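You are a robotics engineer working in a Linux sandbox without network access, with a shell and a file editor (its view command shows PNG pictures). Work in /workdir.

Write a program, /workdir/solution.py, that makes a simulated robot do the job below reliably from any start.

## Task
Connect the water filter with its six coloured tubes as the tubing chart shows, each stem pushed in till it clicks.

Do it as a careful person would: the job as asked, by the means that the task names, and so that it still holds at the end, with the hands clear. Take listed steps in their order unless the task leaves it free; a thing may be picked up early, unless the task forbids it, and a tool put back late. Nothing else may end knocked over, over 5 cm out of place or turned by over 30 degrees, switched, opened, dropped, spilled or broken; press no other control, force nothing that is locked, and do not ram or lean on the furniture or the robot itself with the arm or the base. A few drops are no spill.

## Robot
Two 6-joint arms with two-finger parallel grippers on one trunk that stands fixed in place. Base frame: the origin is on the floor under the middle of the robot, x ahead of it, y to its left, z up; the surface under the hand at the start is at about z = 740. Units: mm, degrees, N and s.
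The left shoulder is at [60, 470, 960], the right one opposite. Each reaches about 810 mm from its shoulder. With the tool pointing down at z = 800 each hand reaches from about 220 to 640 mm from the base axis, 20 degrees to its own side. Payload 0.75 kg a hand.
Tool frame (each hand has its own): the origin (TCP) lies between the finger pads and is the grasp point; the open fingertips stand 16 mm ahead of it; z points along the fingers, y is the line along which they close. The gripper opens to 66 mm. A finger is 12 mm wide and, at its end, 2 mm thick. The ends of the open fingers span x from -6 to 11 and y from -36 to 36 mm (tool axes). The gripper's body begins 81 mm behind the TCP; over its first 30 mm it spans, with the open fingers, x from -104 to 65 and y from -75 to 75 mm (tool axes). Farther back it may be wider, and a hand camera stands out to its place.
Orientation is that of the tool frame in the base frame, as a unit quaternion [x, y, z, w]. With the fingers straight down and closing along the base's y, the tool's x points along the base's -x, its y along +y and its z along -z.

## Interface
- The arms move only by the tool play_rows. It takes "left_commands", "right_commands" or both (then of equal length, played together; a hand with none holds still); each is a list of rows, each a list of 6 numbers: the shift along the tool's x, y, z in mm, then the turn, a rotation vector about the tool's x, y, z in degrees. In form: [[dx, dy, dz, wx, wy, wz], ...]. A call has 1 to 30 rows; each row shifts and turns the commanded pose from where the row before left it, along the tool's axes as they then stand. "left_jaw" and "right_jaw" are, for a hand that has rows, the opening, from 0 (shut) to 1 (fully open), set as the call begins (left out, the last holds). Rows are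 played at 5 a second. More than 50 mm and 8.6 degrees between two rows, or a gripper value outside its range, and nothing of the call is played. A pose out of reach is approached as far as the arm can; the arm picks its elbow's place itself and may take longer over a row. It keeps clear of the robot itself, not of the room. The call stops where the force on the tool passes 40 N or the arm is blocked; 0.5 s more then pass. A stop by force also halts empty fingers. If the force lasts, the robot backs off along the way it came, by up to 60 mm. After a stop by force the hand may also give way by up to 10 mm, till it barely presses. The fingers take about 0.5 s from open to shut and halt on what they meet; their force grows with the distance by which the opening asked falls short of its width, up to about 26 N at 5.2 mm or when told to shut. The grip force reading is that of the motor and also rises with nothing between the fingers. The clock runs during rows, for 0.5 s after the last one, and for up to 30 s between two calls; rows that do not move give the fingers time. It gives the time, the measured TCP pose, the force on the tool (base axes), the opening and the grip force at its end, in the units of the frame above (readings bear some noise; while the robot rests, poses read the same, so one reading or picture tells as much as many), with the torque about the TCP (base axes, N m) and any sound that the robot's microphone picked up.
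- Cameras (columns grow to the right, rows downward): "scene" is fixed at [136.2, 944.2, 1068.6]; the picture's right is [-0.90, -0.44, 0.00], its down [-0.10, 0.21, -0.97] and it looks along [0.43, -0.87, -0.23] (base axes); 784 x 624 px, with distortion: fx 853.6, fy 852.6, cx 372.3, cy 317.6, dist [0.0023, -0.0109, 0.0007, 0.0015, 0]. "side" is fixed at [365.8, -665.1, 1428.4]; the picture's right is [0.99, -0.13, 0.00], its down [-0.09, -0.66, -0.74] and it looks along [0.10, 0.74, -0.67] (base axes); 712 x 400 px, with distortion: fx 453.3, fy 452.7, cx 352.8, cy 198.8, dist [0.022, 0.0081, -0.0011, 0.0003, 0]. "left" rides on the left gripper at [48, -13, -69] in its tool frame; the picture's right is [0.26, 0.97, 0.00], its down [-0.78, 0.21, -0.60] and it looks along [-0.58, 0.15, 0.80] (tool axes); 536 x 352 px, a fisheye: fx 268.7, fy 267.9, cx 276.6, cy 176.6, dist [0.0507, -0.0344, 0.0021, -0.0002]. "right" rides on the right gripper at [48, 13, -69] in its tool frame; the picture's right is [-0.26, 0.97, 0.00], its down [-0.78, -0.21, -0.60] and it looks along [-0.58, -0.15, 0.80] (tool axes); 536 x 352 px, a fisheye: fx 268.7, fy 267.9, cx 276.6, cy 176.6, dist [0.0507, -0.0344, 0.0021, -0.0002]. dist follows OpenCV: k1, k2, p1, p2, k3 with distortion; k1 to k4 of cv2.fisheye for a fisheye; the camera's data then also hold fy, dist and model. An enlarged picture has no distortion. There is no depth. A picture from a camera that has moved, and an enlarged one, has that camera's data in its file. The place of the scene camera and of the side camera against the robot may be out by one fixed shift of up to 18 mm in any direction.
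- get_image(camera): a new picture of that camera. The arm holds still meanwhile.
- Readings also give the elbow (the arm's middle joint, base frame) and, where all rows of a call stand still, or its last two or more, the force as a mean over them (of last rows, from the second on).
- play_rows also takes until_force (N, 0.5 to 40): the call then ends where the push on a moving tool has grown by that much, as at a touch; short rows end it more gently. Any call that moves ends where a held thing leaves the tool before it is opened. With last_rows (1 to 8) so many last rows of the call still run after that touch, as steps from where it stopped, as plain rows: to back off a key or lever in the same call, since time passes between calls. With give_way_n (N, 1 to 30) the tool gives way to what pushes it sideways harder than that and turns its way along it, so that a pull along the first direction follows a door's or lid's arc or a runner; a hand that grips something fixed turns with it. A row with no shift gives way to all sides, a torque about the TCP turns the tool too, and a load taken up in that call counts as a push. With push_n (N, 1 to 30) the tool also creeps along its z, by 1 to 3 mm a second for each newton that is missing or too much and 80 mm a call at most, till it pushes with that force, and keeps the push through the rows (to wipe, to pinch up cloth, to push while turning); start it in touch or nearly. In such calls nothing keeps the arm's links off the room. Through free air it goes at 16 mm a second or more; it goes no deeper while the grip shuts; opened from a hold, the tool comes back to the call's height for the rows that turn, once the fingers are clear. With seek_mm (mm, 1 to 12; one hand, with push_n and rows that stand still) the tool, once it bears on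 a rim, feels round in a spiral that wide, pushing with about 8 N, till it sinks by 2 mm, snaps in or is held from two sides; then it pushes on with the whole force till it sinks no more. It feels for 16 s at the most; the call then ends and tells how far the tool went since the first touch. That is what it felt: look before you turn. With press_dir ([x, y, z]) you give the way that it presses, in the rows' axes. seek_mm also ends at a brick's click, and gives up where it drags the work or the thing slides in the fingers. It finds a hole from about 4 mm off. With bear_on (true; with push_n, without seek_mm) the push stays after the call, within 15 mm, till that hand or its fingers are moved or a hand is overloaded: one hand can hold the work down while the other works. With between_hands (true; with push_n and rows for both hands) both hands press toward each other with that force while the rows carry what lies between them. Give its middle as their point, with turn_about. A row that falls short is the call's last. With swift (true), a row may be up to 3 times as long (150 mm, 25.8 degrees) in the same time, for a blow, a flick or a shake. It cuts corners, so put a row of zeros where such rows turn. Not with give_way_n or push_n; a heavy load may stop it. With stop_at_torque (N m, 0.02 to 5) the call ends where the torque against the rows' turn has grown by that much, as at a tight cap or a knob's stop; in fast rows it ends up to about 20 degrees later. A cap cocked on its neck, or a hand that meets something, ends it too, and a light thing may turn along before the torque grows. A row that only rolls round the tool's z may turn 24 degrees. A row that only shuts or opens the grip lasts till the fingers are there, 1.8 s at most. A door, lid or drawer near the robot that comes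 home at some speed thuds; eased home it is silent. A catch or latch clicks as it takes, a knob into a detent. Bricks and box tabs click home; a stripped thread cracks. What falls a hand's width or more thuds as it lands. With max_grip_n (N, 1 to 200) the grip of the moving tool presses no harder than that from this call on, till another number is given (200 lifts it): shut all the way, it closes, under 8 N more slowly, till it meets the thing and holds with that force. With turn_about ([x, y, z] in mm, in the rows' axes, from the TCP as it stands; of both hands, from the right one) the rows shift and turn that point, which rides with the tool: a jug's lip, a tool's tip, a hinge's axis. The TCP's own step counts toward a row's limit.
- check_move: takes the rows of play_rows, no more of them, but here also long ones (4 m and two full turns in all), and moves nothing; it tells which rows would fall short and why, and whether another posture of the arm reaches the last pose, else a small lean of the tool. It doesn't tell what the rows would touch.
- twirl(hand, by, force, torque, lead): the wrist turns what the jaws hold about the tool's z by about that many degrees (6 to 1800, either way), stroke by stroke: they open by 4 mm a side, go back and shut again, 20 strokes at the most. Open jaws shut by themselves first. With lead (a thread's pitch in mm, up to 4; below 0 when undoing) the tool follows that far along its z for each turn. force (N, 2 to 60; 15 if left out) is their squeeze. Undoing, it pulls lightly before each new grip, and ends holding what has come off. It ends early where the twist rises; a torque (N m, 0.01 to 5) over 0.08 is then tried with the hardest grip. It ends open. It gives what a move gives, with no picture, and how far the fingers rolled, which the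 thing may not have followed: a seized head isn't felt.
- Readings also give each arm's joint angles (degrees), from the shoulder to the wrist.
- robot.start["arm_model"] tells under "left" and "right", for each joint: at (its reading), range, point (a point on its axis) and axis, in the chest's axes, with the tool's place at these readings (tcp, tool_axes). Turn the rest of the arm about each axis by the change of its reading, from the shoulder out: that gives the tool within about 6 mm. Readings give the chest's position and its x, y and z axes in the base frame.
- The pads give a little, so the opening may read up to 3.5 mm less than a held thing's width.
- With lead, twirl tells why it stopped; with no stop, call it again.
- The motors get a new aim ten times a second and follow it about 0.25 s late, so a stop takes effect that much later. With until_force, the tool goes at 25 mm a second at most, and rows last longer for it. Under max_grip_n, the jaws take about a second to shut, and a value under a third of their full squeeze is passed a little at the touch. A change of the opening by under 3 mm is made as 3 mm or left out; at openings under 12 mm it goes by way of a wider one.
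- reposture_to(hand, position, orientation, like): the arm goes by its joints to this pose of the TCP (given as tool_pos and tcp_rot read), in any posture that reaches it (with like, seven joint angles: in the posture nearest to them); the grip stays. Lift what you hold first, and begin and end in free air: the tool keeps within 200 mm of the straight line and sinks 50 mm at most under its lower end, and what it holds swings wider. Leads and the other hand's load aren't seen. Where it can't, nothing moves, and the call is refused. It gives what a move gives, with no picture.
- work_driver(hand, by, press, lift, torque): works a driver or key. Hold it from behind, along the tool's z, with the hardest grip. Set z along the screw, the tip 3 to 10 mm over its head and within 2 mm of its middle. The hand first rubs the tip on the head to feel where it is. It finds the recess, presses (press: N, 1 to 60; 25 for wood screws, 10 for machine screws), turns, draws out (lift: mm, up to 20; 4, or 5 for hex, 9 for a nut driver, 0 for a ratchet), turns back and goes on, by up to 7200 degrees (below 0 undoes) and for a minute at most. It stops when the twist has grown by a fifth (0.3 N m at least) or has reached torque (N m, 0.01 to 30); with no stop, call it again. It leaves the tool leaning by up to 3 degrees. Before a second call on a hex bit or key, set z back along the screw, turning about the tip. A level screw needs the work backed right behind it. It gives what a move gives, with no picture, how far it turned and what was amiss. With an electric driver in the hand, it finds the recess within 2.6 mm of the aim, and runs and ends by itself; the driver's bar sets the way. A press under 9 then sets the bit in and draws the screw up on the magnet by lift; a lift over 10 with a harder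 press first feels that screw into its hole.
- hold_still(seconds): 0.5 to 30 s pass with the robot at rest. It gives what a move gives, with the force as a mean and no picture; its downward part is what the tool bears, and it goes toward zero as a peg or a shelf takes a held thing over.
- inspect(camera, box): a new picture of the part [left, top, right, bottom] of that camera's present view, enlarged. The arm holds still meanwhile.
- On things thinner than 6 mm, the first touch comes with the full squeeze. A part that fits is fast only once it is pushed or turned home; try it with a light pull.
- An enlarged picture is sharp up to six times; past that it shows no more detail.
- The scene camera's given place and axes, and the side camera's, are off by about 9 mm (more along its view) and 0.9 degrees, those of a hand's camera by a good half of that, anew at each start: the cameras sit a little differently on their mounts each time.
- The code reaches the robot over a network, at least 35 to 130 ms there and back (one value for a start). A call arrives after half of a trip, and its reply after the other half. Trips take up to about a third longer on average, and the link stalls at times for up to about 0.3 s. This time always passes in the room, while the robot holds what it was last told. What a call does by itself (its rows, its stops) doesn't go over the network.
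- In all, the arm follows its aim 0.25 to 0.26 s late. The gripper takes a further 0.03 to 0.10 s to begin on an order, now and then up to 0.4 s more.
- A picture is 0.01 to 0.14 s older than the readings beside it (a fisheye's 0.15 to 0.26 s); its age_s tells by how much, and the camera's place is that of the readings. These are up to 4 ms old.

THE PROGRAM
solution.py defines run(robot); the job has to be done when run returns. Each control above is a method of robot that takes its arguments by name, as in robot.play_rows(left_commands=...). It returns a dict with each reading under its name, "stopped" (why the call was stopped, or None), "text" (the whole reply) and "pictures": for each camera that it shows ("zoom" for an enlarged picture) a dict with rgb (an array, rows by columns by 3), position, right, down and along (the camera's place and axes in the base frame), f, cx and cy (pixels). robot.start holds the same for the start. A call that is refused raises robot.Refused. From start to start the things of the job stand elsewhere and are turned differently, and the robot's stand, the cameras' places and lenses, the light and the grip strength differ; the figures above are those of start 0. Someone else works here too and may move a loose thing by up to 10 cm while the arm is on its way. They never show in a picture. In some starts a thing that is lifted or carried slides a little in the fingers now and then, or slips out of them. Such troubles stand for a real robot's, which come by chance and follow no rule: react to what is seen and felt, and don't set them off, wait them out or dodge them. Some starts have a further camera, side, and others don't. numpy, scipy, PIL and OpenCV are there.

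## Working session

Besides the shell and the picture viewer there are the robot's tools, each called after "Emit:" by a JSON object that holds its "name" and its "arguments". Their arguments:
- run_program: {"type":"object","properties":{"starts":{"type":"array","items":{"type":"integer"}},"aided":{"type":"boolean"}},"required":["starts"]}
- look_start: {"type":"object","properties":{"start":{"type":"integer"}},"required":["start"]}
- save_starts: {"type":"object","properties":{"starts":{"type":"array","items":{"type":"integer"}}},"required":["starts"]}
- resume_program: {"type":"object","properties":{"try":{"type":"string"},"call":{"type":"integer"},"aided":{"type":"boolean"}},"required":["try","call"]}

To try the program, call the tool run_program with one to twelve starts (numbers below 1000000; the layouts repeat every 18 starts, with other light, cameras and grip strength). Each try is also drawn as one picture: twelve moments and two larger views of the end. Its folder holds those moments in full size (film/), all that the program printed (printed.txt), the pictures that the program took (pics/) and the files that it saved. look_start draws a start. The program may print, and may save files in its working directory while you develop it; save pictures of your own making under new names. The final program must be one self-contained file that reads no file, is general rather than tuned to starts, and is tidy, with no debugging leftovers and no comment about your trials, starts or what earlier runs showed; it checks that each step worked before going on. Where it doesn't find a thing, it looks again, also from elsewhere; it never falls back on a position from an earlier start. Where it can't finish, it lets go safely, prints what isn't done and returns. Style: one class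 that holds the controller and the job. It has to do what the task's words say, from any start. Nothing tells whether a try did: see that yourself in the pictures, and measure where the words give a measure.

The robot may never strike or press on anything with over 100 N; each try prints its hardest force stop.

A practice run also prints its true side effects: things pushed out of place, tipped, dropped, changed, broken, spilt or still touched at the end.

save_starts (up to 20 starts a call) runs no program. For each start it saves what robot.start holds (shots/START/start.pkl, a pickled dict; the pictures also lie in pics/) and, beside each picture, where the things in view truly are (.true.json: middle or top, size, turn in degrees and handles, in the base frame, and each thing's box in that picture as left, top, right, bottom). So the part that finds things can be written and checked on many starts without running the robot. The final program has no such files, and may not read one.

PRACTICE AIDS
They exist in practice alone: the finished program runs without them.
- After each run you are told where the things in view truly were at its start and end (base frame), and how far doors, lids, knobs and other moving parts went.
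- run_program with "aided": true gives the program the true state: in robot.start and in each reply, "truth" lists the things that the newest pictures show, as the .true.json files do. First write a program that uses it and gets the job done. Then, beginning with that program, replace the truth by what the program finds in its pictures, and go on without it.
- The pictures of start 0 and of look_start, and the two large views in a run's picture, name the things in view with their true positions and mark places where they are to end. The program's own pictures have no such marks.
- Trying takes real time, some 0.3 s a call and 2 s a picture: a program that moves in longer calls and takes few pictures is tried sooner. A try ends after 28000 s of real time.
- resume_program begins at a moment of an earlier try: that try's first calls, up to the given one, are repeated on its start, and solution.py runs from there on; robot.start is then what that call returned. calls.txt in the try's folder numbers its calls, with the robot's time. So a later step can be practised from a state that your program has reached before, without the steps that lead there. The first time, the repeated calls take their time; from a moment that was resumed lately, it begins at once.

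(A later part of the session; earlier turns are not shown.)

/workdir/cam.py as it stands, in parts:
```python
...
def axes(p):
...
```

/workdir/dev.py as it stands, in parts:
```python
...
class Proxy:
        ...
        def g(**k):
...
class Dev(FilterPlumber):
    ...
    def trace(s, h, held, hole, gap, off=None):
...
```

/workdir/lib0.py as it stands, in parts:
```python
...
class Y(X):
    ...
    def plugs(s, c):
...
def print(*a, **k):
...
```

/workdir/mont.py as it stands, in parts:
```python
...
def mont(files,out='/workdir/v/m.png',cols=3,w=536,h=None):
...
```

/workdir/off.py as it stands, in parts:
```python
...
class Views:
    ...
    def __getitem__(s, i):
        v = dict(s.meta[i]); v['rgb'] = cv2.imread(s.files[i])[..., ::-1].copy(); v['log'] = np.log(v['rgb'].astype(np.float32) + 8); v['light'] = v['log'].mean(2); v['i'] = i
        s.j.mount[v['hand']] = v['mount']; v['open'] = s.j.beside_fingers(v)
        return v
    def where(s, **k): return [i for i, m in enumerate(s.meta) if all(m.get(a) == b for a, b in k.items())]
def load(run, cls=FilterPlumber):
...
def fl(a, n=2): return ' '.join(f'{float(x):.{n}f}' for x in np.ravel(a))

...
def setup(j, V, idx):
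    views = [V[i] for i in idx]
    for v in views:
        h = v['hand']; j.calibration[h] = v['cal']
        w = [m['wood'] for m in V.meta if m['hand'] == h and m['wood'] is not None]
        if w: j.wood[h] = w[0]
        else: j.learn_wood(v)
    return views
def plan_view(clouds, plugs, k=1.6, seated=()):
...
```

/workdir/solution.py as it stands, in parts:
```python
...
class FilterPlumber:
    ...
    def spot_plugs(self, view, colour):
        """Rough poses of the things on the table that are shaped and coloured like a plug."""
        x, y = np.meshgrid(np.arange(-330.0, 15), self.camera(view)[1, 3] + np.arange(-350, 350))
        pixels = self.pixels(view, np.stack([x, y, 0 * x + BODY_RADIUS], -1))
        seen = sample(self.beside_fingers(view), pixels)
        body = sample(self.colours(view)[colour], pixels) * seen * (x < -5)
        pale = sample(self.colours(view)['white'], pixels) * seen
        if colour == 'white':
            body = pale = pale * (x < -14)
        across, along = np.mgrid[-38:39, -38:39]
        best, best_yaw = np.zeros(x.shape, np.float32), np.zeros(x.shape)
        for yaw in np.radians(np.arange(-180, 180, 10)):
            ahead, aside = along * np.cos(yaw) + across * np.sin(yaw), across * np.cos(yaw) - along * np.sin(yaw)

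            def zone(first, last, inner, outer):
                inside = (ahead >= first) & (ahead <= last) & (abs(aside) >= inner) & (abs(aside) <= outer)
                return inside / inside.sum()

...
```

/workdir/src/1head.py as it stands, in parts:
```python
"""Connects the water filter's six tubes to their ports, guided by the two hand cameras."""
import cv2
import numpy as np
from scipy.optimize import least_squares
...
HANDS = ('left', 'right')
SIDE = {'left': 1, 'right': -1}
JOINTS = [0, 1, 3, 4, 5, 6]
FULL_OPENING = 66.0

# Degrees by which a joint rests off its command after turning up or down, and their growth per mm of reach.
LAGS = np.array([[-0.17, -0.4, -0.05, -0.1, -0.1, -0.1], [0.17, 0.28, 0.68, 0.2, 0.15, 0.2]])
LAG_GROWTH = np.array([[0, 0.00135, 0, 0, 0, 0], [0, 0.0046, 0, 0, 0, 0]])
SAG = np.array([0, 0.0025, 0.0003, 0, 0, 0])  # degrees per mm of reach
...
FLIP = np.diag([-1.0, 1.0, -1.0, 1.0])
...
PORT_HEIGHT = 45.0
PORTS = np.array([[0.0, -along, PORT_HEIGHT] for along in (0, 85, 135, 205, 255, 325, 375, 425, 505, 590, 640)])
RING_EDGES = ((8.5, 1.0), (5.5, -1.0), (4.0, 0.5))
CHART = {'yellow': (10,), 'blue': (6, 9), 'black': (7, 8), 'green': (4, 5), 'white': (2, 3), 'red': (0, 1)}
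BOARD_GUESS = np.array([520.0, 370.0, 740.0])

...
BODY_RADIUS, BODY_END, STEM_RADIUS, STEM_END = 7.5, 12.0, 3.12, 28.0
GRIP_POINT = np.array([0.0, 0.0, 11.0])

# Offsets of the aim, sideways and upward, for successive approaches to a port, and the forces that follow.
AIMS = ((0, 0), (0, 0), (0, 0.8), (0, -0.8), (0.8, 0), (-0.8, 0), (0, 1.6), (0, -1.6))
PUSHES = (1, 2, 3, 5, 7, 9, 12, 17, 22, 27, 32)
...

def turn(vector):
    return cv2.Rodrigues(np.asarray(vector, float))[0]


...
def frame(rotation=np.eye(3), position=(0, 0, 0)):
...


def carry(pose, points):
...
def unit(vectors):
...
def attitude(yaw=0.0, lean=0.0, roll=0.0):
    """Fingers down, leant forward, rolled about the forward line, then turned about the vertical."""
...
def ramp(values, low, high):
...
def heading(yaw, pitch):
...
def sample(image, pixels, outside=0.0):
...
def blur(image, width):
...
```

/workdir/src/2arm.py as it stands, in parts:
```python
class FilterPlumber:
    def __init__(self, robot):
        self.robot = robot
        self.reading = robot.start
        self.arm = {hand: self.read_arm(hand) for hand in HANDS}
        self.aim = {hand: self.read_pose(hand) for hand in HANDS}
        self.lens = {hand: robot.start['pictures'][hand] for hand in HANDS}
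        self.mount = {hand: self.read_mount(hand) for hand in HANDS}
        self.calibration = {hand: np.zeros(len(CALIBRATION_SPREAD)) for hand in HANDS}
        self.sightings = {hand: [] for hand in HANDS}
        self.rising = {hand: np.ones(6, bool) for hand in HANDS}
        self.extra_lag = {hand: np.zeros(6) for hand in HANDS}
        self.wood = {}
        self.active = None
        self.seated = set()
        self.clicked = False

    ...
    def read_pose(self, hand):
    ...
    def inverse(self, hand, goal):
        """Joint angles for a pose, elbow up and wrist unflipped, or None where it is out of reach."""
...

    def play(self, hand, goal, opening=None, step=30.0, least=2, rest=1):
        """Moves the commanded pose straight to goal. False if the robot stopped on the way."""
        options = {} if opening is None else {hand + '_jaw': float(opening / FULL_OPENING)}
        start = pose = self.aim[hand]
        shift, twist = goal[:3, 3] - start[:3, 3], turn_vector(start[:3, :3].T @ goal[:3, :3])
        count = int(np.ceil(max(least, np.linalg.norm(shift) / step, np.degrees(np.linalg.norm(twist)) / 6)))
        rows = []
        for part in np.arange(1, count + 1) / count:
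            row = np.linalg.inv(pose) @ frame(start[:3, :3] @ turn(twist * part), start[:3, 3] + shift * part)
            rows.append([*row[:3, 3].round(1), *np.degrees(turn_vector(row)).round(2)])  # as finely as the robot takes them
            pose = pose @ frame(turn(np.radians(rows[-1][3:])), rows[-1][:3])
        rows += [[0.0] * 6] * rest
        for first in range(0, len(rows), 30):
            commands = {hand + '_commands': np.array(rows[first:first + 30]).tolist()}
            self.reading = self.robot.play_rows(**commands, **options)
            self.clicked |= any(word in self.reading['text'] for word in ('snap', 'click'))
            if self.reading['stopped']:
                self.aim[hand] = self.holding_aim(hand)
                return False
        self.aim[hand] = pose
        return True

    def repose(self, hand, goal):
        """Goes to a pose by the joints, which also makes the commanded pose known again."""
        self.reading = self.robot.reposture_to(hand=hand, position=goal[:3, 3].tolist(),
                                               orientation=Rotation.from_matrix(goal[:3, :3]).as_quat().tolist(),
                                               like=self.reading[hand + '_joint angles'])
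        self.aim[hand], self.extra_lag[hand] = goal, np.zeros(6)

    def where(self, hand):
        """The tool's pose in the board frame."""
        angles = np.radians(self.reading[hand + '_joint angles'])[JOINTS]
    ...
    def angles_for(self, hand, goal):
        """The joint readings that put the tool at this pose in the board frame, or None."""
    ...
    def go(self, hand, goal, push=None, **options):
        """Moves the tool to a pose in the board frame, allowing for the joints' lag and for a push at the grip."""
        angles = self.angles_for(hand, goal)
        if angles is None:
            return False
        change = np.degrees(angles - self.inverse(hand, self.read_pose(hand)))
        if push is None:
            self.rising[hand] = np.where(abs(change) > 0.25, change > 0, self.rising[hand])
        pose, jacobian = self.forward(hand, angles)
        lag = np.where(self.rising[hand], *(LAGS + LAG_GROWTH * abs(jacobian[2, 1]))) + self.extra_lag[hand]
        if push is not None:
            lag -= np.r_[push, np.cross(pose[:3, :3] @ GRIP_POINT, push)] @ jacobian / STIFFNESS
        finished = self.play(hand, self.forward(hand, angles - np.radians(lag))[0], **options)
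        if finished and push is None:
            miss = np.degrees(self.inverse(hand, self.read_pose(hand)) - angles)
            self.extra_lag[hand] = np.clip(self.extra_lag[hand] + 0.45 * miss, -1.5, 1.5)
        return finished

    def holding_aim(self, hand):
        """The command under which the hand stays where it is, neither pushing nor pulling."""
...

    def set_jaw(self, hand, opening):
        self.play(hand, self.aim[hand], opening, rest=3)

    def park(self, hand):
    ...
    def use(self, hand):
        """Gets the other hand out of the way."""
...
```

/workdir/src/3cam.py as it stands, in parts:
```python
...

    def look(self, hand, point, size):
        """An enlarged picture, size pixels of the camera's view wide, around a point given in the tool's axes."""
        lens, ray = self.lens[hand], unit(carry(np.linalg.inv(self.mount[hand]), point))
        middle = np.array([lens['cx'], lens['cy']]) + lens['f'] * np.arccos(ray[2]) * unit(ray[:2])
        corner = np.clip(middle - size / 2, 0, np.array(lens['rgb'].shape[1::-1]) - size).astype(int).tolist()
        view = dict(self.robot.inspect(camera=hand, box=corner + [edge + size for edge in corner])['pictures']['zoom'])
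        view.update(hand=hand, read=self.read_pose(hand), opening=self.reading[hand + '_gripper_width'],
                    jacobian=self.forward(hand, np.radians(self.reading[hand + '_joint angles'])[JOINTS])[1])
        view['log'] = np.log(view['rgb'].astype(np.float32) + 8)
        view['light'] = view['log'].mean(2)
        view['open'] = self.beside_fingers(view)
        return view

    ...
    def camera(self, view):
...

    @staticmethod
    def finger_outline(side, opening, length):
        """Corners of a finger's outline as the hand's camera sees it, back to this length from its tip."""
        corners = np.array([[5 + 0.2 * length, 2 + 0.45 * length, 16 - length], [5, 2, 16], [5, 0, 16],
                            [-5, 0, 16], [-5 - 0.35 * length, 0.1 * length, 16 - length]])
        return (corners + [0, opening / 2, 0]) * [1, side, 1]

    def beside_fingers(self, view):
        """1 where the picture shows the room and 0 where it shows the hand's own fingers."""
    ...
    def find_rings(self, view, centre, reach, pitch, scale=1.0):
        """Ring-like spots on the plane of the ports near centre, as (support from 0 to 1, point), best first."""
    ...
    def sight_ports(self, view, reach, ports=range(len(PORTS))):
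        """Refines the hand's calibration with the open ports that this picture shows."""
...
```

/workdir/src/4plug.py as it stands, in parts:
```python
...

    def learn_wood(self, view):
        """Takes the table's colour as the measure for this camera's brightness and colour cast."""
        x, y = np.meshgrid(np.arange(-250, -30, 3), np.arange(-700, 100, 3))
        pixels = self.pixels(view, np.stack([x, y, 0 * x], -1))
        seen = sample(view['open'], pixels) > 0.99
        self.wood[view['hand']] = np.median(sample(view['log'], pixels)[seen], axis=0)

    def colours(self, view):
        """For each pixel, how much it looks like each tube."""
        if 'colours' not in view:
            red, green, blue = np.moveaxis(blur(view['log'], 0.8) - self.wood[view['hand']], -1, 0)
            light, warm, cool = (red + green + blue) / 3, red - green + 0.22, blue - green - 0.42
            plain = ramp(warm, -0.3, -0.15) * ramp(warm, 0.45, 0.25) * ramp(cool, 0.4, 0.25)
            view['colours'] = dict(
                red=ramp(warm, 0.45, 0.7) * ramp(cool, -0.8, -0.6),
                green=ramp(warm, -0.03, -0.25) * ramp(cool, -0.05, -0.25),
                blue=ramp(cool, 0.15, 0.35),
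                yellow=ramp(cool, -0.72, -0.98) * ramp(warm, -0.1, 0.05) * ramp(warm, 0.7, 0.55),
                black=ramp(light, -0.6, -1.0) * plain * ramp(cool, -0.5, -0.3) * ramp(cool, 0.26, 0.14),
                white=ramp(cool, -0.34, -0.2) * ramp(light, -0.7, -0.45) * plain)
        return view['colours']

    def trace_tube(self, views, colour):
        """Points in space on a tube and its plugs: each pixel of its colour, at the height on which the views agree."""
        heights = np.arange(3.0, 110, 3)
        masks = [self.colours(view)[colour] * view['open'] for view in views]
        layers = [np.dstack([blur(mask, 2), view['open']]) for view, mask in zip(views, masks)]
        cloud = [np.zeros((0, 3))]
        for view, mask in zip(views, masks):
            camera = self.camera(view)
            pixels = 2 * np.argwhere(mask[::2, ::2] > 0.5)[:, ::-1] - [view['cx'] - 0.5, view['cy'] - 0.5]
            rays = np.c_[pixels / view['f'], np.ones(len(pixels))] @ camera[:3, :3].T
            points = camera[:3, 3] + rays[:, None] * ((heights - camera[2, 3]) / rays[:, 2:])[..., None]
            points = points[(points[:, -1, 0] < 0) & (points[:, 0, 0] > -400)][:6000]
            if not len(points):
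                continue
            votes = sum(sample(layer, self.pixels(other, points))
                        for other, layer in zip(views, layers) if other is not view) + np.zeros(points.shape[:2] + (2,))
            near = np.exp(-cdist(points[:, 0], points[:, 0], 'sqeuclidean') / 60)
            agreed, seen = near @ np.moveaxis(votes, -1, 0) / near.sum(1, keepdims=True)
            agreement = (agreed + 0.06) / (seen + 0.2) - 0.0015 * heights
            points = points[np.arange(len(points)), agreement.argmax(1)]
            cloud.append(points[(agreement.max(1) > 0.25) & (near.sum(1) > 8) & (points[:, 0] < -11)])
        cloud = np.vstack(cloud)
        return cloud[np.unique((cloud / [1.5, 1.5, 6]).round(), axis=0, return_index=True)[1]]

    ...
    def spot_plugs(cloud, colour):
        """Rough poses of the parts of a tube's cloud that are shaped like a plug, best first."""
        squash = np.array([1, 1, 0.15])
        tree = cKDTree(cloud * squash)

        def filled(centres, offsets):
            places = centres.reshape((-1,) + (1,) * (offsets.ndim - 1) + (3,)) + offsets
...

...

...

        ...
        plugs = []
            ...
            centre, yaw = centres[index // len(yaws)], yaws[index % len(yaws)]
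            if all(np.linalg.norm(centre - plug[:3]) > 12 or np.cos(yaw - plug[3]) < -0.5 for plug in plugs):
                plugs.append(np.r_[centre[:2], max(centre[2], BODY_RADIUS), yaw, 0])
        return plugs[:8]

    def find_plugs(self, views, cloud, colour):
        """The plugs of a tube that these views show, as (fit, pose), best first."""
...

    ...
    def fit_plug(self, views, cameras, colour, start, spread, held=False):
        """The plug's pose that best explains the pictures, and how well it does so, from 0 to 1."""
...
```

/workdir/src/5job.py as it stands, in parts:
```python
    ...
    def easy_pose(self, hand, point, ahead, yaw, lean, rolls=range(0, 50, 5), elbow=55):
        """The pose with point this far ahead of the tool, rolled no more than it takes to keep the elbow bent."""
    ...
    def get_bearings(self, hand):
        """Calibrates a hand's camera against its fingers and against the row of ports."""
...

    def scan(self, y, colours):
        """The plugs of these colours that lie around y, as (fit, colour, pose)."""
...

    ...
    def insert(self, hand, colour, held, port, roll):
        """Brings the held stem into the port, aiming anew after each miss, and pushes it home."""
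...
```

View /workdir/v/m.png

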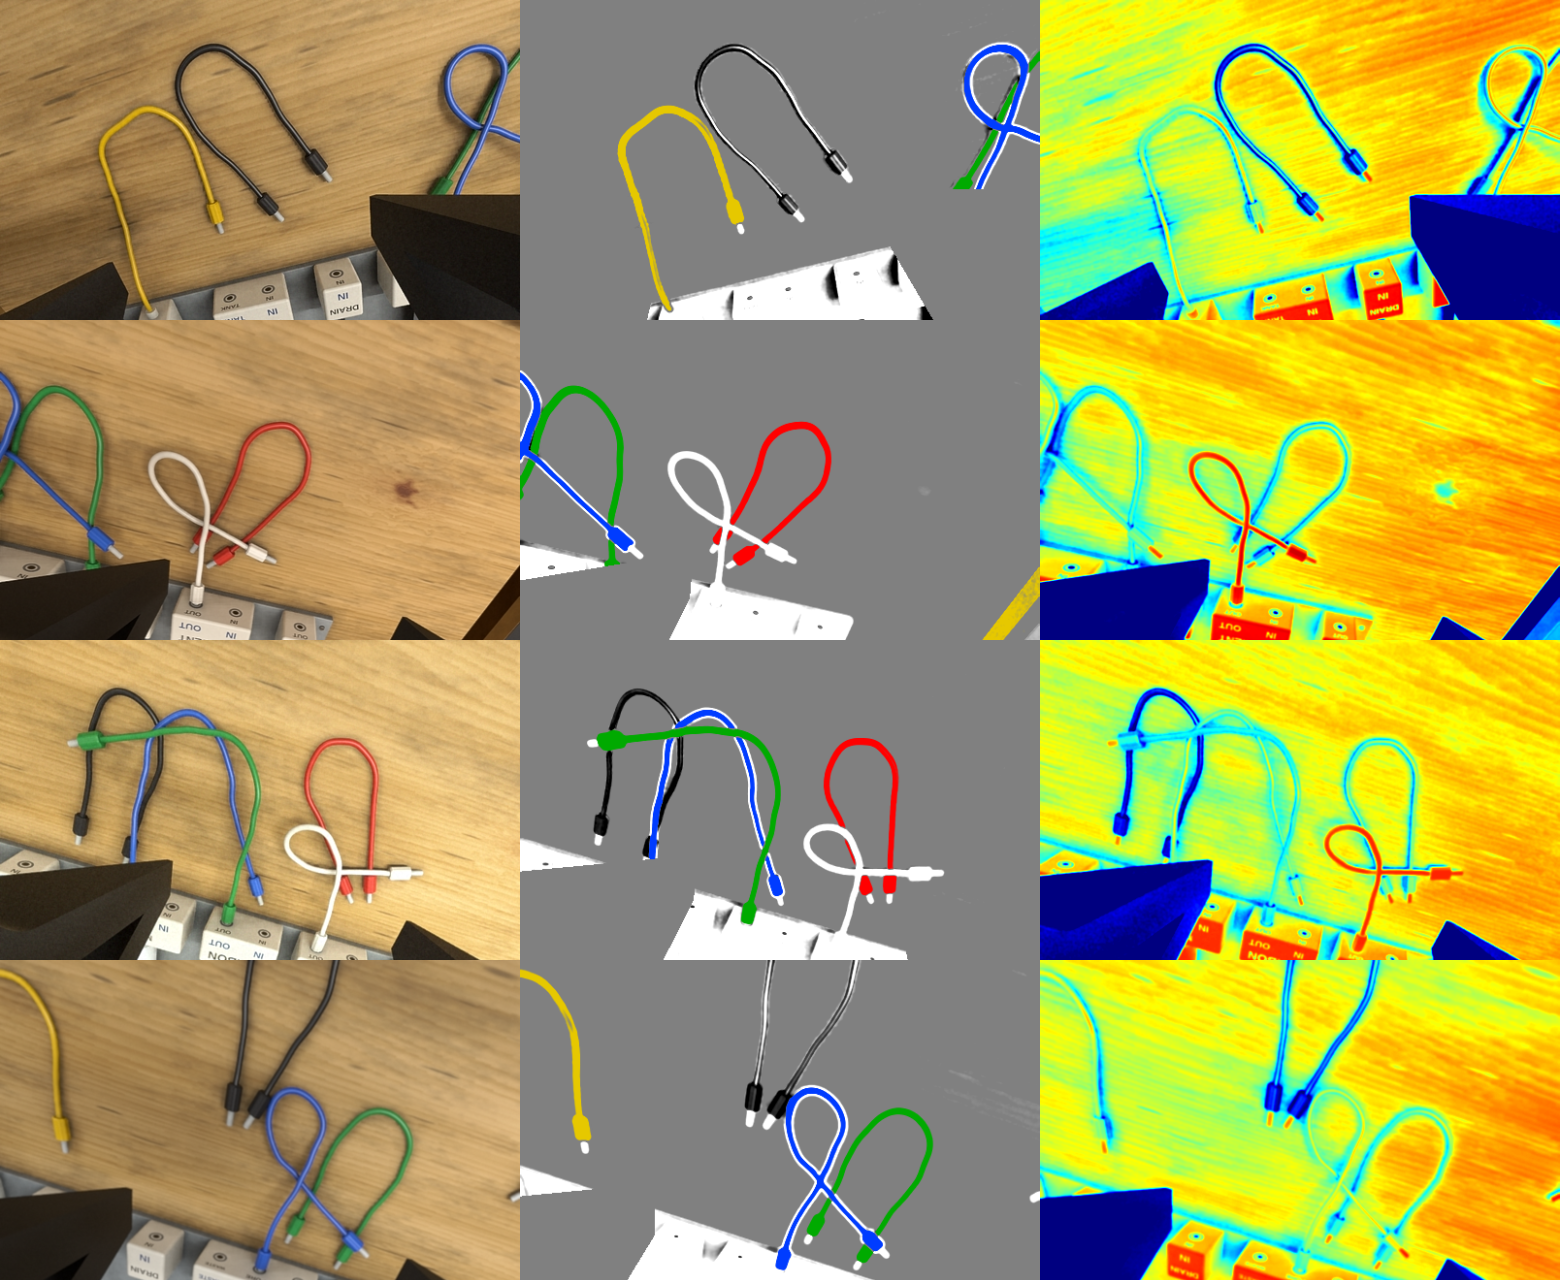

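```bash
cd /workdir; python3 - <<'E'
s=open('src/1head.py').read()
s=s.replace("import cv2\n","from collections import Counter, namedtuple\nfrom itertools import product\n\nimport cv2\n",1)
s=s.replace("AIMS = ((0, 0), (0, 0), (0, 0.8), (0, -0.8), (0.8, 0), (-0.8, 0), (0, 1.6), (0, -1.6))","AIMS = ((0, 0.4), (0, 0.6), (0, 1.2), (0, -0.3), (0.8, 0.6), (-0.8, 0.6), (0, 2.0), (0, -1.1))")
s=s.replace("BOARD_GUESS =","""# The long blue tube goes first, as it has to cross its neighbours' places; a higher number waits longer.
PATIENCE = {'yellow': 0, 'blue': 10, 'black': 45, 'green': 45, 'white': 55, 'red': 70}
STATIONS = np.arange(100, -750, -140)
BOARD_GUESS =""")
s=s.replace("\n\ndef turn(vector)","""
# Lean and roll are the hand's angles about the thing held; shift is how far ahead of its middle it is gripped.
Grip = namedtuple('Grip', 'cost hand lean roll shift opening')


def turn(vector)""",1)
open('src/1head.py','w').write(s)

s=open('src/2arm.py').read()
s=s.replace("""        self.seated = set()
""","""        self.tubes = {}
        self.seated = set()
        self.setbacks = Counter()
""")
s=s.replace("def play(self, hand, goal, opening=None, step=30.0, least=2, rest=1):","def play(self, hand, goal, opening=None, step=30.0, least=2, rest=1, **options):")
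s=s.replace("""        options = {} if opening is None else {hand + '_jaw': float(opening / FULL_OPENING)}
""","""        if opening is not None:
            options[hand + '_jaw'] = float(opening / FULL_OPENING)
""")
a=s.index("    def repose"); b=s.index("    def where")
s=s[:a]+'''    def repose(self, hand, goal):
        """Goes to a pose by the joints, which also makes the commanded pose known again after a stop."""
        angles = self.inverse(hand, goal)
        options = {} if angles is None else {'like': np.insert(np.degrees(angles), 2, 0).tolist()}
        self.reading = self.robot.reposture_to(hand=hand, position=goal[:3, 3].tolist(),
                                               orientation=Rotation.from_matrix(goal[:3, :3]).as_quat().tolist(), **options)
        self.aim[hand], self.extra_lag[hand] = goal, np.zeros(6)

'''+s[b:]
s=s.replace("""        change = np.degrees(angles - self.inverse(hand, self.read_pose(hand)))
""","""        before = self.inverse(hand, self.read_pose(hand))
""").replace("""        if push is None:
            self.rising[hand] = np.where(abs(change) > 0.25, change > 0, self.rising[hand])
""","""        if push is None and before is not None:
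            self.rising[hand] = np.where(abs(angles - before) > np.radians(0.25), angles > before, self.rising[hand])
""").replace("""        if finished and push is None:
            miss = np.degrees(self.inverse(hand, self.read_pose(hand)) - angles)
            self.extra_lag[hand] = np.clip(self.extra_lag[hand] + 0.45 * miss, -1.5, 1.5)
""","""        after = self.inverse(hand, self.read_pose(hand))
        if finished and push is None and after is not None:
            self.extra_lag[hand] = np.clip(self.extra_lag[hand] + 0.45 * np.degrees(after - angles), -1.5, 1.5)
""")
s=s.replace("""    def set_jaw(self, hand, opening):
        self.play(hand, self.aim[hand], opening, rest=3)
""","""    def grip(self, hand, force=200):
        \"\"\"Shuts the fingers; gives the width of what they hold.\"\"\"
        self.play(hand, self.aim[hand], 0, rest=5, max_grip_n=force)
        return self.reading[hand + '_gripper_width']
""")
open('src/2arm.py','w').write(s)

s=open('src/3cam.py').read()
s=s.replace("def look(self, hand, point, size):","def look(self, hand, point, size, shade=0.45):").replace("view.update(hand=hand, read","view.update(hand=hand, shade=shade, read")
open('src/3cam.py','w').write(s)

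s=open('src/4plug.py').read()
s=s.replace("light, warm, cool = (red + green + blue) / 3,","light, warm, cool = (red + green + blue) / 3 + view['shade'],")
s=s.replace("black=ramp(light, -0.6, -1.0) * plain * ramp(cool, -0.5, -0.3)","black=ramp(light, -0.2, -0.55) * plain * ramp(cool, -0.43 - 0.15 * view['shade'], -0.28)")
s=s.replace("ramp(light, -0.7, -0.45) * plain","ramp(light, -0.25, 0.0) * plain")
s=s.replace("""        layers = [np.dstack([blur(mask, 2)""","""        if colour == 'white':
            masks = [self.without_blocks(view, mask) for view, mask in zip(views, masks)]
        layers = [np.dstack([blur(mask, 2)""")
s=s.replace("    def trace_tube","""    @staticmethod
    def without_blocks(view, pale):
        \"\"\"Takes from a mask of pale things those that are too broad or too dim for the white tube.\"\"\"
        broad = cv2.morphologyEx(np.maximum(pale, 1 - view['open']), cv2.MORPH_CLOSE, np.ones((5, 5)))
        broad = cv2.morphologyEx(broad, cv2.MORPH_OPEN, cv2.getStructuringElement(cv2.MORPH_ELLIPSE, (29, 29)))
        return pale * (1 - cv2.dilate(broad, np.ones((5, 5))))

    def trace_tube""").replace(" or too dim for"," for")
s=s.replace('''"""Rough poses of the parts of a tube's cloud that are shaped like a plug, best first."""''','''"""The parts of a tube's cloud that are shaped like a plug, as (likeness, rough pose), best first."""''')
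s=s.replace("""np.cos(yaw - plug[3]) < -0.5 for plug in plugs):
                plugs.append(np.r_[centre[:2], max(centre[2], BODY_RADIUS), yaw, 0])
        return plugs[:8]""","""np.cos(yaw - plug[3]) < -0.5 for _, plug in plugs):
                plugs.append((match.flat[index], np.r_[centre[:2], max(centre[2], BODY_RADIUS), yaw, 0]))
        return plugs[:6]""")
a=s.index("    def find_plugs"); b=s.index("    @staticmethod\n    def plug_outline")
s=s[:a]+'''    def leads_into(self, colour, port):
        """Whether the last survey shows this tube running up to the port."""
        return (abs(self.tubes[colour] - PORTS[port] - [-45, 0, -2]) < [15, 9, 14]).all(1).sum() > 30

    def find_plugs(self, views, colour):
        """The plugs of a tube that these views show, as (belief, pose), best first."""
        roughs = self.spot_plugs(self.tubes[colour], colour)
        roughs += [(1.0, np.r_[PORTS[port] - [17, 0, 0], 0, 0]) for port in CHART[colour] if self.leads_into(colour, port)]
        found = []
        for likeness, rough in roughs:
            ends = rough[:3] + np.outer([-BODY_END, 0, BODY_END], heading(*rough[3:]))
            showing = [view for view in views if sample(view['open'], self.pixels(view, ends)).min() > 0.5]
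            showing = sorted(showing, key=lambda view: abs(self.camera(view)[1, 3] - rough[1]))[:3]
            if showing:
                spread = np.array([2.5, 2, 3 if len(showing) > 1 else 0.5, 0.15, 0.06 if rough[2] < 13 else 0.2])
                plug, fit = self.fit_plug(showing, [self.camera(view) for view in showing], colour, rough, spread)
                found.append((fit + 0.4 * (likeness - 1), plug))
        found.sort(key=lambda entry: -entry[0])
        return [(belief, plug) for k, (belief, plug) in enumerate(found)
                if belief > 0.3 and all(np.linalg.norm(plug[:3] - other[:3]) > 13 for _, other in found[:k])]

'''+s[b:]
open('src/4plug.py','w').write(s)

s=open('src/5job.py').read()
s=s[:s.index("    def scan(")]
s+='''    def base_origin(self, hand):
        """Where the origin of the base frame lies in the board frame."""
        return -(BOARD_GUESS + self.calibration[hand][:3]) @ turn(self.calibration[hand][3:6]).T

    def survey(self, rows):
        """Pictures the table from above at these distances from the board, and traces the tubes in the pictures."""
        views, ahead = [], np.array([-68, 0, 366])
        for hand in HANDS[::-1] if self.active == 'right' else HANDS:
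            for y, x in product(STATIONS[::-SIDE[hand]], rows):
                if (y > self.base_origin('left')[1]) != (hand == 'left'):
                    continue
                pose = self.easy_pose(hand, np.array([max(x, self.base_origin(hand)[0] + 350), y, 0]), ahead, 0, 5, elbow=45)
                self.use(hand)
                if pose is not None and self.go(hand, pose, opening=FULL_OPENING):
                    views.append(self.look(hand, ahead, 265, shade=0.0))
            if hand not in self.wood:
                self.learn_wood([view for view in views if view['hand'] == hand])
        self.tubes = {colour: self.trace_tube(views, colour) for colour in CHART}
        return views

'''
open('src/5job.py','w').write(s)

s=open('src/4plug.py').read()
a=s.index("    def learn_wood"); b=s.index("    def colours")
s=s[:a]+'''    def learn_wood(self, views):
        """Takes the table's colour as the measure for a camera's brightness and colour cast."""
        x, y = np.meshgrid(np.arange(-250, -30, 3), np.arange(-700, 100, 3))
        colours = []
        for view in views:
            pixels = self.pixels(view, np.stack([x, y, 0 * x], -1))
            colours.append(sample(view['log'], pixels)[sample(view['open'], pixels) > 0.99])
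        self.wood[views[0]['hand']] = np.median(np.vstack(colours), axis=0)

'''+s[b:]
open('src/4plug.py','w').write(s)
E
cat > src/6plan.py <<'E'
    # ---------------------------------------------------------------- planning

    def strain(self, hand, pose, longest=580):
        """What it costs the arm to take a pose: nothing unless it is nearly stretched or its wrist nearly straight."""
        wrist = pose[:3, 3] - 200 * pose[:3, 2] - self.base_origin(hand) - self.arm[hand]['point'][1]
        stretch = np.linalg.norm(wrist)
        if stretch > longest:
            return np.inf
        outward, bend = wrist / stretch, np.arccos(stretch / ARM_LENGTH)
        forearm = outward * np.cos(bend) - unit([0, 0, 1] - outward[2] * outward) * np.sin(bend)
        return 0.15 * max(0, stretch - longest + 45) + 0.06 * max(0, 30 - np.degrees(np.arccos(forearm @ pose[:3, 2]))) ** 2

    def fixtures(self, y, with_board=True):
        """Points on the seated plugs and on the front of the board around y."""
        rims = np.array([(x, 8 * np.cos(a), 8 * np.sin(a)) for x in range(-26, 0, 5) for a in np.linspace(0, np.pi, 5)])
        points = [PORTS[port] + rims for port in self.seated if abs(PORTS[port, 1] - y) < 100]
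        if with_board:
            points += [[(x, y + aside, z) for aside in range(-120, 120, 4) if PORTS[-1, 1] - 160 < y + aside < 45
                        for x, z in ((-10, 4), (-2, 25), (-2, 50), (-2, 73), (15, 75), (40, 75), (70, 100))]]
        return np.vstack([np.zeros((0, 3))] + [np.reshape(part, (-1, 3)) for part in points])

    @staticmethod
    def crowding(pose, opening, tubes, fixtures):
        """What it costs to bring the fingers to a pose: for tubes caught or touched, and for fixtures touched."""
        x, y, z = carry(np.linalg.inv(pose), np.vstack([tubes, fixtures])).T
        length, aside = 20 - z, abs(y) - opening / 2
        flare = np.clip(length - 3, 0, 62)
        touched = (length > 0) & (x > -6 - 0.36 * flare) & (x < 6 + 0.3 * flare) & (aside < 2.5 + 0.33 * flare)
        touched |= (length > 95) & (abs(y) < 78) & (x > np.where(length > 105, -106, -30)) & (x < 66)
        loose = np.arange(len(x)) < len(tubes)
        caught, trodden, brushed = (min(1, (touched & loose & kind).sum() / 12) for kind in (aside < 1, length < 15, True))
        return 40 * caught + 10 * trodden + 4 * brushed + 100 * (touched & ~loose).any()

    @staticmethod
    def grasp_pose(thing, grip, back=0.0):
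        """The tool's pose round a plug or a piece of tube, no lower than the table allows, drawn back by some mm."""
        rotation = attitude(np.degrees(thing[3]), grip.lean + np.degrees(thing[4]), grip.roll)
        middle = thing[:3] + grip.shift * heading(*thing[3:])
        sunk = max(0, abs(rotation[2]) @ [5, grip.opening / 2 + 2, 5] - middle[2] - 0.5)
        return frame(rotation, middle - rotation @ (GRIP_POINT + [0, 0, back + sunk]))

    def clutter(self, colour, thing):
        """The points of all tubes around a plug or a piece of tube, without its own."""
        points = []
        for other, cloud in self.tubes.items():
            along, aside, above = ((cloud - thing[:3]) @ turn([0, 0, thing[3]])).T
            own = (other == colour) & (abs(along) < 45) & (abs(aside) < 12) & (abs(above) < 25)
            stem = (other == 'white') & (abs(along - 20) < 14) & (abs(aside) < 8) & (abs(above) < 15)
            points.append(cloud[~own & ~stem & (np.hypot(along, aside) < 90)])
        return np.vstack(points)

    def best_grip(self, hand, colour, thing, for_push):
        """The cheapest way for a hand to grasp a plug so that it can be pushed home, or else a piece of tube."""
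        tubes, fixtures, grips = self.clutter(colour, thing), self.fixtures(thing[1]), []
        shifts = (-5, -2.5, 0, 3) if for_push else (0,)
        for lean, roll, shift, opening in product((3, 8, 13, 18, 23), range(-30, 31, 10), shifts, (20, 26)):
            grip = Grip(0, hand, lean, roll, shift, opening)
            pose = self.grasp_pose(thing, grip)
            cost = self.strain(hand, pose)
            if cost < np.inf:
                shallow = (carry(np.linalg.inv(pose), thing[:3]) - GRIP_POINT)[2]
                cost += self.crowding(pose, opening, tubes, fixtures) + 0.1 * abs(roll) + (opening < 25)
                if for_push:
                    room = STEM_END - shift + 30 * np.tan(np.radians(lean)) - FINGER_ROOM
                    cost += 0.2 * abs(lean - 17) + 0.3 * abs(shift + 2.5) + 2 * max(0, 3 - room) + 1.2 * max(0, shallow) ** 2
                else:
                    cost += 0.2 * abs(lean - 8) + 3 * max(0, shallow - 2)
                grips.append(grip._replace(cost=cost))
        feasible = (grip for grip in sorted(grips)[:60] if self.angles_for(hand, self.grasp_pose(thing, grip)) is not None)
        return next(feasible, Grip(np.inf, hand, 0, 0, 0, 0))

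    def best_push(self, hand, colour, port, lean):
        """The cheapest roll with which a hand can push a plug into this port, as (cost, roll)."""
        plug, pushes = np.r_[PORTS[port] - [BODY_END + 2, 0, 0], 0, 0], []
        tubes = np.vstack([cloud for other, cloud in self.tubes.items() if other != colour])
        tubes = tubes[(abs(tubes - plug[:3]) < 80).all(1)]
        for roll in range(-45, 46, 5):
            poses = [self.grasp_pose(plug, Grip(0, hand, lean, roll, shift, 14)) for shift in (0, -20, -40)]
            crowding = max(self.crowding(pose, 18, tubes, self.fixtures(plug[1], False)) for pose in poses)
            pushes.append((self.strain(hand, poses[0], 568) + 0.5 * crowding + 0.15 * abs(roll), roll))
        return min(pushes)

    def best_place(self, colour, plug, port, grip, pose):
        """Where a hand that holds a tube at pose should lay its plug, as (cost, the hand's pose there)."""
        others = [cloud for other, cloud in self.tubes.items() if other != colour] + [self.fixtures(plug[1], False)]
        tree = cKDTree(np.vstack(others + [[[1e3, 0, 0]]])[:, :2])
        pushers = [hand for hand in HANDS if self.best_push(hand, colour, port, 17)[0] < np.inf]
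        anchors = [PORTS[other] for other in CHART[colour] if other in self.seated] + [TANK] * (colour == 'yellow')
        best = np.inf, None
        for x, y, twist in product(range(-230, -50, 15), plug[1] + np.arange(-330, 331, 15), {0, -np.clip(plug[3], -1.2, 1.2)}):
            place, yaw = np.array([x, y, BODY_RADIUS]), plug[3] + twist
            way = np.linalg.norm(place - plug[:3])
            cost = 0.02 * (way + abs(y - PORTS[port, 1])) + 20 * (way < 35) + 3 * abs(twist) + 15 * max(0, abs(yaw) - 0.9)
            if cost > best[0] or x < self.base_origin(grip.hand)[0] + 310 or any(np.linalg.norm(place - a) > 260 for a in anchors):
                continue
            free = tree.query(place[:2] + np.outer([-14, -4, 6, 22], heading(yaw, 0.0)[:2]))[0]
            cost += 0.5 * np.maximum(0, [20, 24, 22, 8] - free).sum()
            if cost > best[0]:
                continue
            goal = frame(position=place) @ frame(turn([0, 0, twist])) @ frame(position=-plug[:3]) @ pose
            cost += self.strain(grip.hand, goal) + min(
                (self.strain(hand, self.grasp_pose(np.r_[place, yaw, 0], Grip(0, hand, 15, roll, 0, 20)), 572)
                 for hand in pushers for roll in (-10, 0, 10)), default=np.inf)
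            if cost < best[0]:
                best = cost, goal
        return best

    def tube_behind(self, colour, plug):
        """Poses of short pieces of a tube, following it back from its plug."""
        cloud, place, ahead, pieces = self.tubes[colour], plug[:3] - 16 * heading(*plug[3:]), heading(plug[3], 0.0), []
        for _ in range(8):
            near = cloud[np.linalg.norm((cloud - place + 14 * ahead) * [1, 1, 0.4], axis=1) < 7]
            if len(near) > 5:
                ahead = unit(unit((place - near.mean(0)) * [1, 1, 0]) + 0.5 * ahead)
                place = near.mean(0)
                pieces.append(np.r_[place, np.arctan2(ahead[1], ahead[0]), 0])
            else:
                place = place - 14 * ahead
        return pieces

    @staticmethod
    def port_of(colour, plug):
        """The port of its tube in which a plug sticks, or None."""
        tip = plug[:3] + STEM_END * heading(*plug[3:])
        return next((port for port in CHART[colour] if tip[0] > 2 and (abs(plug[:3] - PORTS[port])[1:] < [6, 10]).all()), None)

    def pair_up(self, colour, plugs):
        """Gives the plugs that aren't home their ports, as (cost, plug, port); reopens a port whose plug has come out."""
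        stuck = {self.port_of(colour, plug): plug for _, plug in plugs[::-1]}
        loose = [(belief, plug) for belief, plug in plugs if self.port_of(colour, plug) is None]
        for port in self.seated & set(CHART[colour]):
            spare = sum(belief > 0.5 for belief, _ in loose) > len(set(CHART[colour]) - self.seated - set(stuck))
            if stuck[port][0] < 10.5 - STEM_END if port in stuck else spare and not self.leads_into(colour, port):
                self.seated.remove(port)
        pairs = [(-30, stuck[port], port) for port in CHART[colour] if port in stuck and port not in self.seated]
        ports = [port for port in CHART[colour] if port not in stuck and port not in self.seated]
        loose = sorted((plug for _, plug in loose[:len(ports)]), key=lambda plug: -plug[1])
        if len(loose) < len(ports):
            return pairs + [(25, plug, max(ports, key=lambda port: abs(PORTS[port, 1] - plug[1]))) for plug in loose]
        if len(ports) < 2:
            return pairs + [(-20, plug, port) for plug, port in zip(loose, ports)]
        # A plug that overtakes the tube's other end would twist the tube into a loop.
        overtakes = loose[1][1] - PORTS[ports[0], 1], PORTS[ports[1], 1] - loose[0][1]
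        return [(np.clip(0.5 * (far + 45), 0, 60), plug, port) for far, plug, port in zip(overtakes, loose, ports)]

    def choose(self, views):
        """The cheapest next step as (cost, action, arguments), or None where no plug is found that needs one."""
        best = np.inf, None, ()
        for colour in CHART:
            for urge, plug, port in self.pair_up(colour, self.find_plugs(views, colour)):
                base = PATIENCE[colour] + urge
                for hand in HANDS:
                    cost = base + 15 * self.setbacks['connect', port]
                    if cost < best[0]:
                        grip = self.best_grip(hand, colour, plug, True)
                        cost += grip.cost + self.best_push(hand, colour, port, grip.lean)[0]
                        best = min(best, (cost, self.connect, (colour, plug, port, grip)), key=lambda step: step[0])
                cost = base + 25 + 15 * self.setbacks['shift', port]
                if cost < best[0] and self.port_of(colour, plug) is None:
                    holds = [(self.best_grip(hand, colour, piece, False), k, piece)
                             for k, piece in enumerate(self.tube_behind(colour, plug)) for hand in HANDS]
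                    for grip, k, piece in sorted(holds, key=lambda hold: hold[0].cost + 1.5 * hold[1])[:3]:
                        if cost + grip.cost < best[0]:
                            price, goal = self.best_place(colour, plug, port, grip, self.grasp_pose(piece, grip))
                            step = cost + grip.cost + 1.5 * k + price, self.shift, (colour, piece, port, grip, goal)
                            best = min(best, step, key=lambda step: step[0])
        return best if best[1] else None

E
cat > src/7act.py <<'E'
    # ---------------------------------------------------------------- taking and laying down

    def descend(self, thing, grip, backs):
        return all(self.go(grip.hand, self.grasp_pose(thing, grip, back), step=12, least=1) for back in backs)

    def take(self, colour, plug, grip):
        """Looks closely at a plug and grasps it; gives its pose in the grip, or None."""
        hand, views = grip.hand, []
        self.use(hand)
        if not self.go(hand, self.grasp_pose(plug, grip, 140), opening=grip.opening):
            return None
        for back, spread in ((70, [4, 4, 2, 0.12, 0.05]), (30, [2, 2, 1.5, 0.05, 0.05])):
            if not self.descend(plug, grip, [back]):
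                return None
            views.append(self.look(hand, carry(np.linalg.inv(self.where(hand)), plug[:3]), 170))
            plug, fit = self.fit_plug(views, [self.camera(view) for view in views], colour, plug, np.array(spread))
            plug[2] = max(plug[2], BODY_RADIUS)
            if fit < (0.33 if self.port_of(colour, plug) is None else 0.2):
                return None
        if not self.descend(plug, grip, (18, 12, 6, 0)) or not 11 < self.grip(hand) < 23:
            return None
        grasp = np.linalg.inv(self.where(hand) @ FLIP)
        return np.r_[carry(grasp, plug[:3]) * [1, 0, 1], 0, np.arcsin((grasp[:3, :3] @ heading(*plug[3:]))[2])]

    def lift(self, hand):
        """Draws what is held back from under anything over its front, and raises it above the other tubes."""
        pose = frame(position=[0, 0, 8] + 18 * unit(self.where(hand)[:3, 0] * [1, 1, 0])) @ self.where(hand)
        grip = carry(pose, GRIP_POINT)
        return (self.go(hand, pose, step=10) and
                self.go(hand, frame(position=(min(0, -60 - grip[0]), 0, max(0, CARRY_HEIGHT - grip[2]))) @ pose, step=15))

    def lay_down(self, hand, goal):
        return self.go(hand, frame(position=(0, 0, 70)) @ goal, step=15) and self.go(hand, frame(position=(0, 0, 2)) @ goal, step=12)

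    def let_go(self, hand):
        """Opens the fingers without pulling, and draws the hand back and up."""
        self.play(hand, self.holding_aim(hand))
        self.play(hand, self.aim[hand], max(24, self.reading[hand + '_gripper_width'] + 6), rest=3, max_grip_n=200)
        self.go(hand, self.where(hand) @ frame(position=(0, 0, -45)), step=10)
        self.play(hand, frame(position=(-20, 0, max(10, 170 - self.where(hand)[2, 3]))) @ self.aim[hand])
        self.repose(hand, self.aim[hand])

    def shift(self, colour, piece, port, grip, goal):
        """Takes a tube behind its plug and moves it to where the plug can be grasped."""
        hand = grip.hand
        self.use(hand)
        self.setbacks['shift', port] += 1
        self.setbacks['connect', port] //= 2
        if (self.go(hand, self.grasp_pose(piece, grip, 140), opening=grip.opening)
                and self.descend(piece, grip, (60, 20, 10, 0)) and self.grip(hand, 12) > 3):
            if np.linalg.norm(goal[:3, 3] - self.where(hand)[:3, 3]) < 100:
                self.go(hand, frame(position=(0, 0, 6)) @ goal, step=10)
            elif self.lift(hand):
                self.lay_down(hand, goal)
        self.let_go(hand)

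    # ---------------------------------------------------------------- plugging in

    def see_held(self, hand, colour, held, spread):
        """The held plug's pose in the grip (None if it isn't held properly), and the picture that shows it."""
        view = self.look(hand, carry(FLIP, held[:3] + 10 * heading(*held[3:])), 130)
        held, fit = self.fit_plug([view], [FLIP @ self.mount[hand]], colour, held, np.array(spread), held=True)
        return (held if fit > 0.2 and 11 < self.reading[hand + '_gripper_width'] < 16.5 else None), view

    @staticmethod
    def tip(held):
        """The held stem's tip in the tool's axes."""
        return carry(FLIP, held[:3] + STEM_END * heading(*held[3:]))

    def depth(self, hand, held):
        """How far the held stem's tip is beyond the face of the ports."""
        return carry(self.where(hand), self.tip(held))[0]

    def see_hole(self, view, port):
        rings = self.find_rings(view, PORTS[port], (4, 4), 0.2)
        return rings[0][1] if rings and rings[0][0] > 0.3 else None

    def enter(self, hand, colour, held, port):
        """Brings the held stem into the port's mouth, aiming anew after each miss; gives its pose in the grip, or None."""
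        roll, early = self.best_push(hand, colour, port, -np.degrees(held[4]))[1], 0.0

        def bring(place, **options):
            return self.go(hand, frame(rotation, place - rotation @ self.tip(held)), **options)

        for attempt, aim in enumerate(AIMS):
            rotation = attitude(0, -np.degrees(held[4]), roll)
            if attempt == 0 and not bring(PORTS[port] + [-50, 0, CARRY_HEIGHT - PORT_HEIGHT], step=15):
                return None
            if not (bring(PORTS[port] + [-38, 0, 3], step=10) and bring(PORTS[port] + [-30, 0, 0], least=1)):
                return None
            held, view = self.see_held(hand, colour, held, [1, 0.3, 1, 0.02, 0.06])
            if attempt == 0:
                self.sight_ports(view, 8, [port])
            hole = self.see_hole(view, port)
            if held is None or hole is None or not -3 < -np.degrees(held[4]) < 35:
                return None
            rotation = attitude(0, -np.degrees(held[4]), roll)
            for gap in (23, 16, 10, 4, -1, -5):
                if not bring(hole + [-gap, aim[0], aim[1] + 0.6 * early], least=1, push=np.zeros(3) if gap < 0 else None):
                    return None
                self.trace(hand, held, hole, gap)
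                if gap == 16 and attempt == 0:
                    nearer = self.see_hole(self.look(hand, self.tip(held), 130), port)
                    hole = hole if nearer is None else nearer
            depth = self.depth(hand, held)
            if depth > 3.2 - early:
                return held
            # A stem that meets the face early is farther from the camera, and so lower, than it looked.
            early = np.clip(0.6 - depth, 0, 1.5)
            if not self.go(hand, frame(position=(-12, 0, 0)) @ self.where(hand)) or depth < -4 and attempt:
                return None
        return None

    def push_home(self, hand, held):
        """Pushes along the port's axis, ever more firmly, till the stem clicks or turns out to be hindered."""
        start, trim, self.clicked = self.where(hand), np.zeros(3), False
        line = place = carry(start, GRIP_POINT)
        for force in PUSHES:
            self.go(hand, frame(position=[place[0] - line[0] + 2, 0, 0] + trim) @ start,
                    push=np.array([force, 0, 0]), step=50, least=1, rest=2)
            place = carry(self.where(hand), GRIP_POINT)
            self.trace(hand, held, None, force, place - line)
            if self.clicked or force >= 12 and not 8.5 < self.depth(hand, held) < 20:
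                return self.clicked
            trim = np.clip(trim + 0.5 * (line - place) * [0, 1, 1], -3, 3)
        return False

    def connect(self, colour, plug, port, grip):
        """Takes a plug to its port and pushes it home; lays it down again where it can't be got in."""
        hand = grip.hand
        held = gripped = self.take(colour, plug, grip)
        if held is not None and self.port_of(colour, plug) is None:
            held = self.see_held(hand, colour, held, [2, 0.4, 1.5, 0.02, 0.1])[0] if self.lift(hand) else None
            held = None if held is None else self.enter(hand, colour, held, port)
        if held is not None and self.push_home(hand, held):
            self.seated.add(port)
        else:
            self.setbacks['connect', port] += 1
        if held is None and gripped is not None and self.reading[hand + '_gripper_width'] > 5 and self.lift(hand):
            place = carry(self.where(hand), GRIP_POINT)
            yaw = np.arctan2(*-self.where(hand)[1::-1, 0])
            plug = np.r_[place, yaw, 0]
            goal = self.best_place(colour, plug, port, grip, self.grasp_pose(plug, grip._replace(roll=np.clip(grip.roll, -10, 10))))[1]
            if goal is not None:
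                self.lay_down(hand, goal)
        self.let_go(hand)

    # ---------------------------------------------------------------- the job

    def work(self):
        for hand in HANDS:
            self.park(hand)
        if all(self.get_bearings(hand) for hand in HANDS):
            for _ in range(MOST_STEPS):
                step = self.choose(self.survey([-105]))
                if step is None and len(self.seated) < len(PORTS):
                    step = self.choose(self.survey([-70, -200]))
                if step is None:
                    break
                step[1](*step[2])
        self.park(self.active)
        for colour, ports in CHART.items():
            for port in set(ports) - self.seated:
                print(f'Not done: the {colour} tube is not home in port {port}.')
E
python3 - <<'E'
s=open('/workdir/src/1head.py').read()
s=s.replace("FULL_OPENING = 66.0\n","FULL_OPENING = 66.0\nARM_LENGTH = 606.0\nCARRY_HEIGHT = 85.0\nMOST_STEPS = 18\n")
s=s.replace("RING_EDGES =","TANK = np.array([0.0, -745.0, PORT_HEIGHT])\nRING_EDGES =")
s=s.replace("GRIP_POINT = np.array([0.0, 0.0, 11.0])\n","GRIP_POINT = np.array([0.0, 0.0, 11.0])\nFINGER_ROOM = 34.5  # from the stem's tip back to the fingers' middle at the blocks' top, for the stem to go home\n")
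open('/workdir/src/1head.py','w').write(s)
s=open('/workdir/off.py').read()
s=s.replace("else: j.learn_wood(v)","else: j.learn_wood([v])").replace("v['i'] = i\n","v['i'] = i; v.setdefault('shade', 0.0 if v['tag'] == 'station' else .45)\n")
open('/workdir/off.py','w').write(s)
E
./mk.sh; cat > t19.py <<'E'
from off import *
import sys
ims=[]
for a in sys.argv[1:]:
    r,k=a.split(':'); j,V=load('runs/022_start'+r); s=V.where(tag='station'); views=setup(j,V,s[6*int(k):6*int(k)+6])
    t=time.time(); j.tubes=C={c:j.trace_tube(views,c) for c in CHART}; t1=time.time(); P={c:j.find_plugs(views,c) for c in CHART}; t2=time.time()
    j.find_plugs=lambda v,c:P[c]; 
    if k=='0': j.seated={10}; P['yellow']=[]
    st=j.choose(views); print(a,'time',fl([t1-t,t2-t1,time.time()-t2],1), fl(st[0]), st[1].__name__, st[2][0], fl(st[2][1]), st[2][2:4], [fl(g[:3,3]) for g in st[2][4:]])
    ims.append(plan_view(C,P,1.1))
mont(ims,cols=2,w=800)
E
python3 t19.py 2:0 2:1 3:0 3:1 4:0 4:1 5:0 5:1
```

```text
2:0 time 1.3 8.5 0.3 33.59 connect blue -101.21 -273.61 13.23 0.24 0.07 (9, Grip(cost=np.float64(9.45), hand='right', lean=18, roll=10, shift=0, opening=20)) []
2:1 time 1.0 7.6 0.2 -14.73 connect yellow -124.84 -637.34 7.71 -0.00 0.03 (10, Grip(cost=np.float64(5.270091651639736), hand='right', lean=13, roll=-10, shift=-2.5, opening=26)) []
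3:0 time 1.0 7.3 1.7 48.51 shift blue -215.28 -234.09 9.23 0.15 0.00 (9, Grip(cost=np.float64(0.0), hand='left', lean=8, roll=0, shift=0, opening=26)) ['-256.76 -369.32 19.46']
3:1 time 1.0 7.7 0.2 -18.23 connect yellow -84.71 -668.07 7.06 0.08 0.00 (10, Grip(cost=np.float64(1.4348651442411293), hand='right', lean=13, roll=0, shift=-2.5, opening=26)) []
4:0 time 1.0 8.5 1.4 47.11 shift blue -209.36 -265.56 3.13 0.01 0.00 (9, Grip(cost=np.float64(1.0586388221202867), hand='left', lean=8, roll=0, shift=0, opening=20)) ['-228.70 -385.58 13.68']
4:1 time 0.9 7.2 0.1 -16.99 connect yellow -98.76 -630.38 6.98 0.02 -0.03 (10, Grip(cost=np.float64(1.3471439170589383), hand='right', lean=13, roll=0, shift=-2.5, opening=26)) []
5:0 time 0.9 7.3 1.2 48.80 shift blue -122.28 -267.84 3.51 0.83 0.00 (9, Grip(cost=np.float64(0.0), hand='left', lean=8, roll=0, shift=0, opening=26)) ['-261.54 -412.39 17.36']
5:1 time 0.9 7.1 0.2 -19.08 connect yellow -77.63 -635.67 8.58 0.06 0.02 (10, Grip(cost=np.float64(0.9163771652288081), hand='right', lean=18, roll=0, shift=-2.5, opening=26)) []
```

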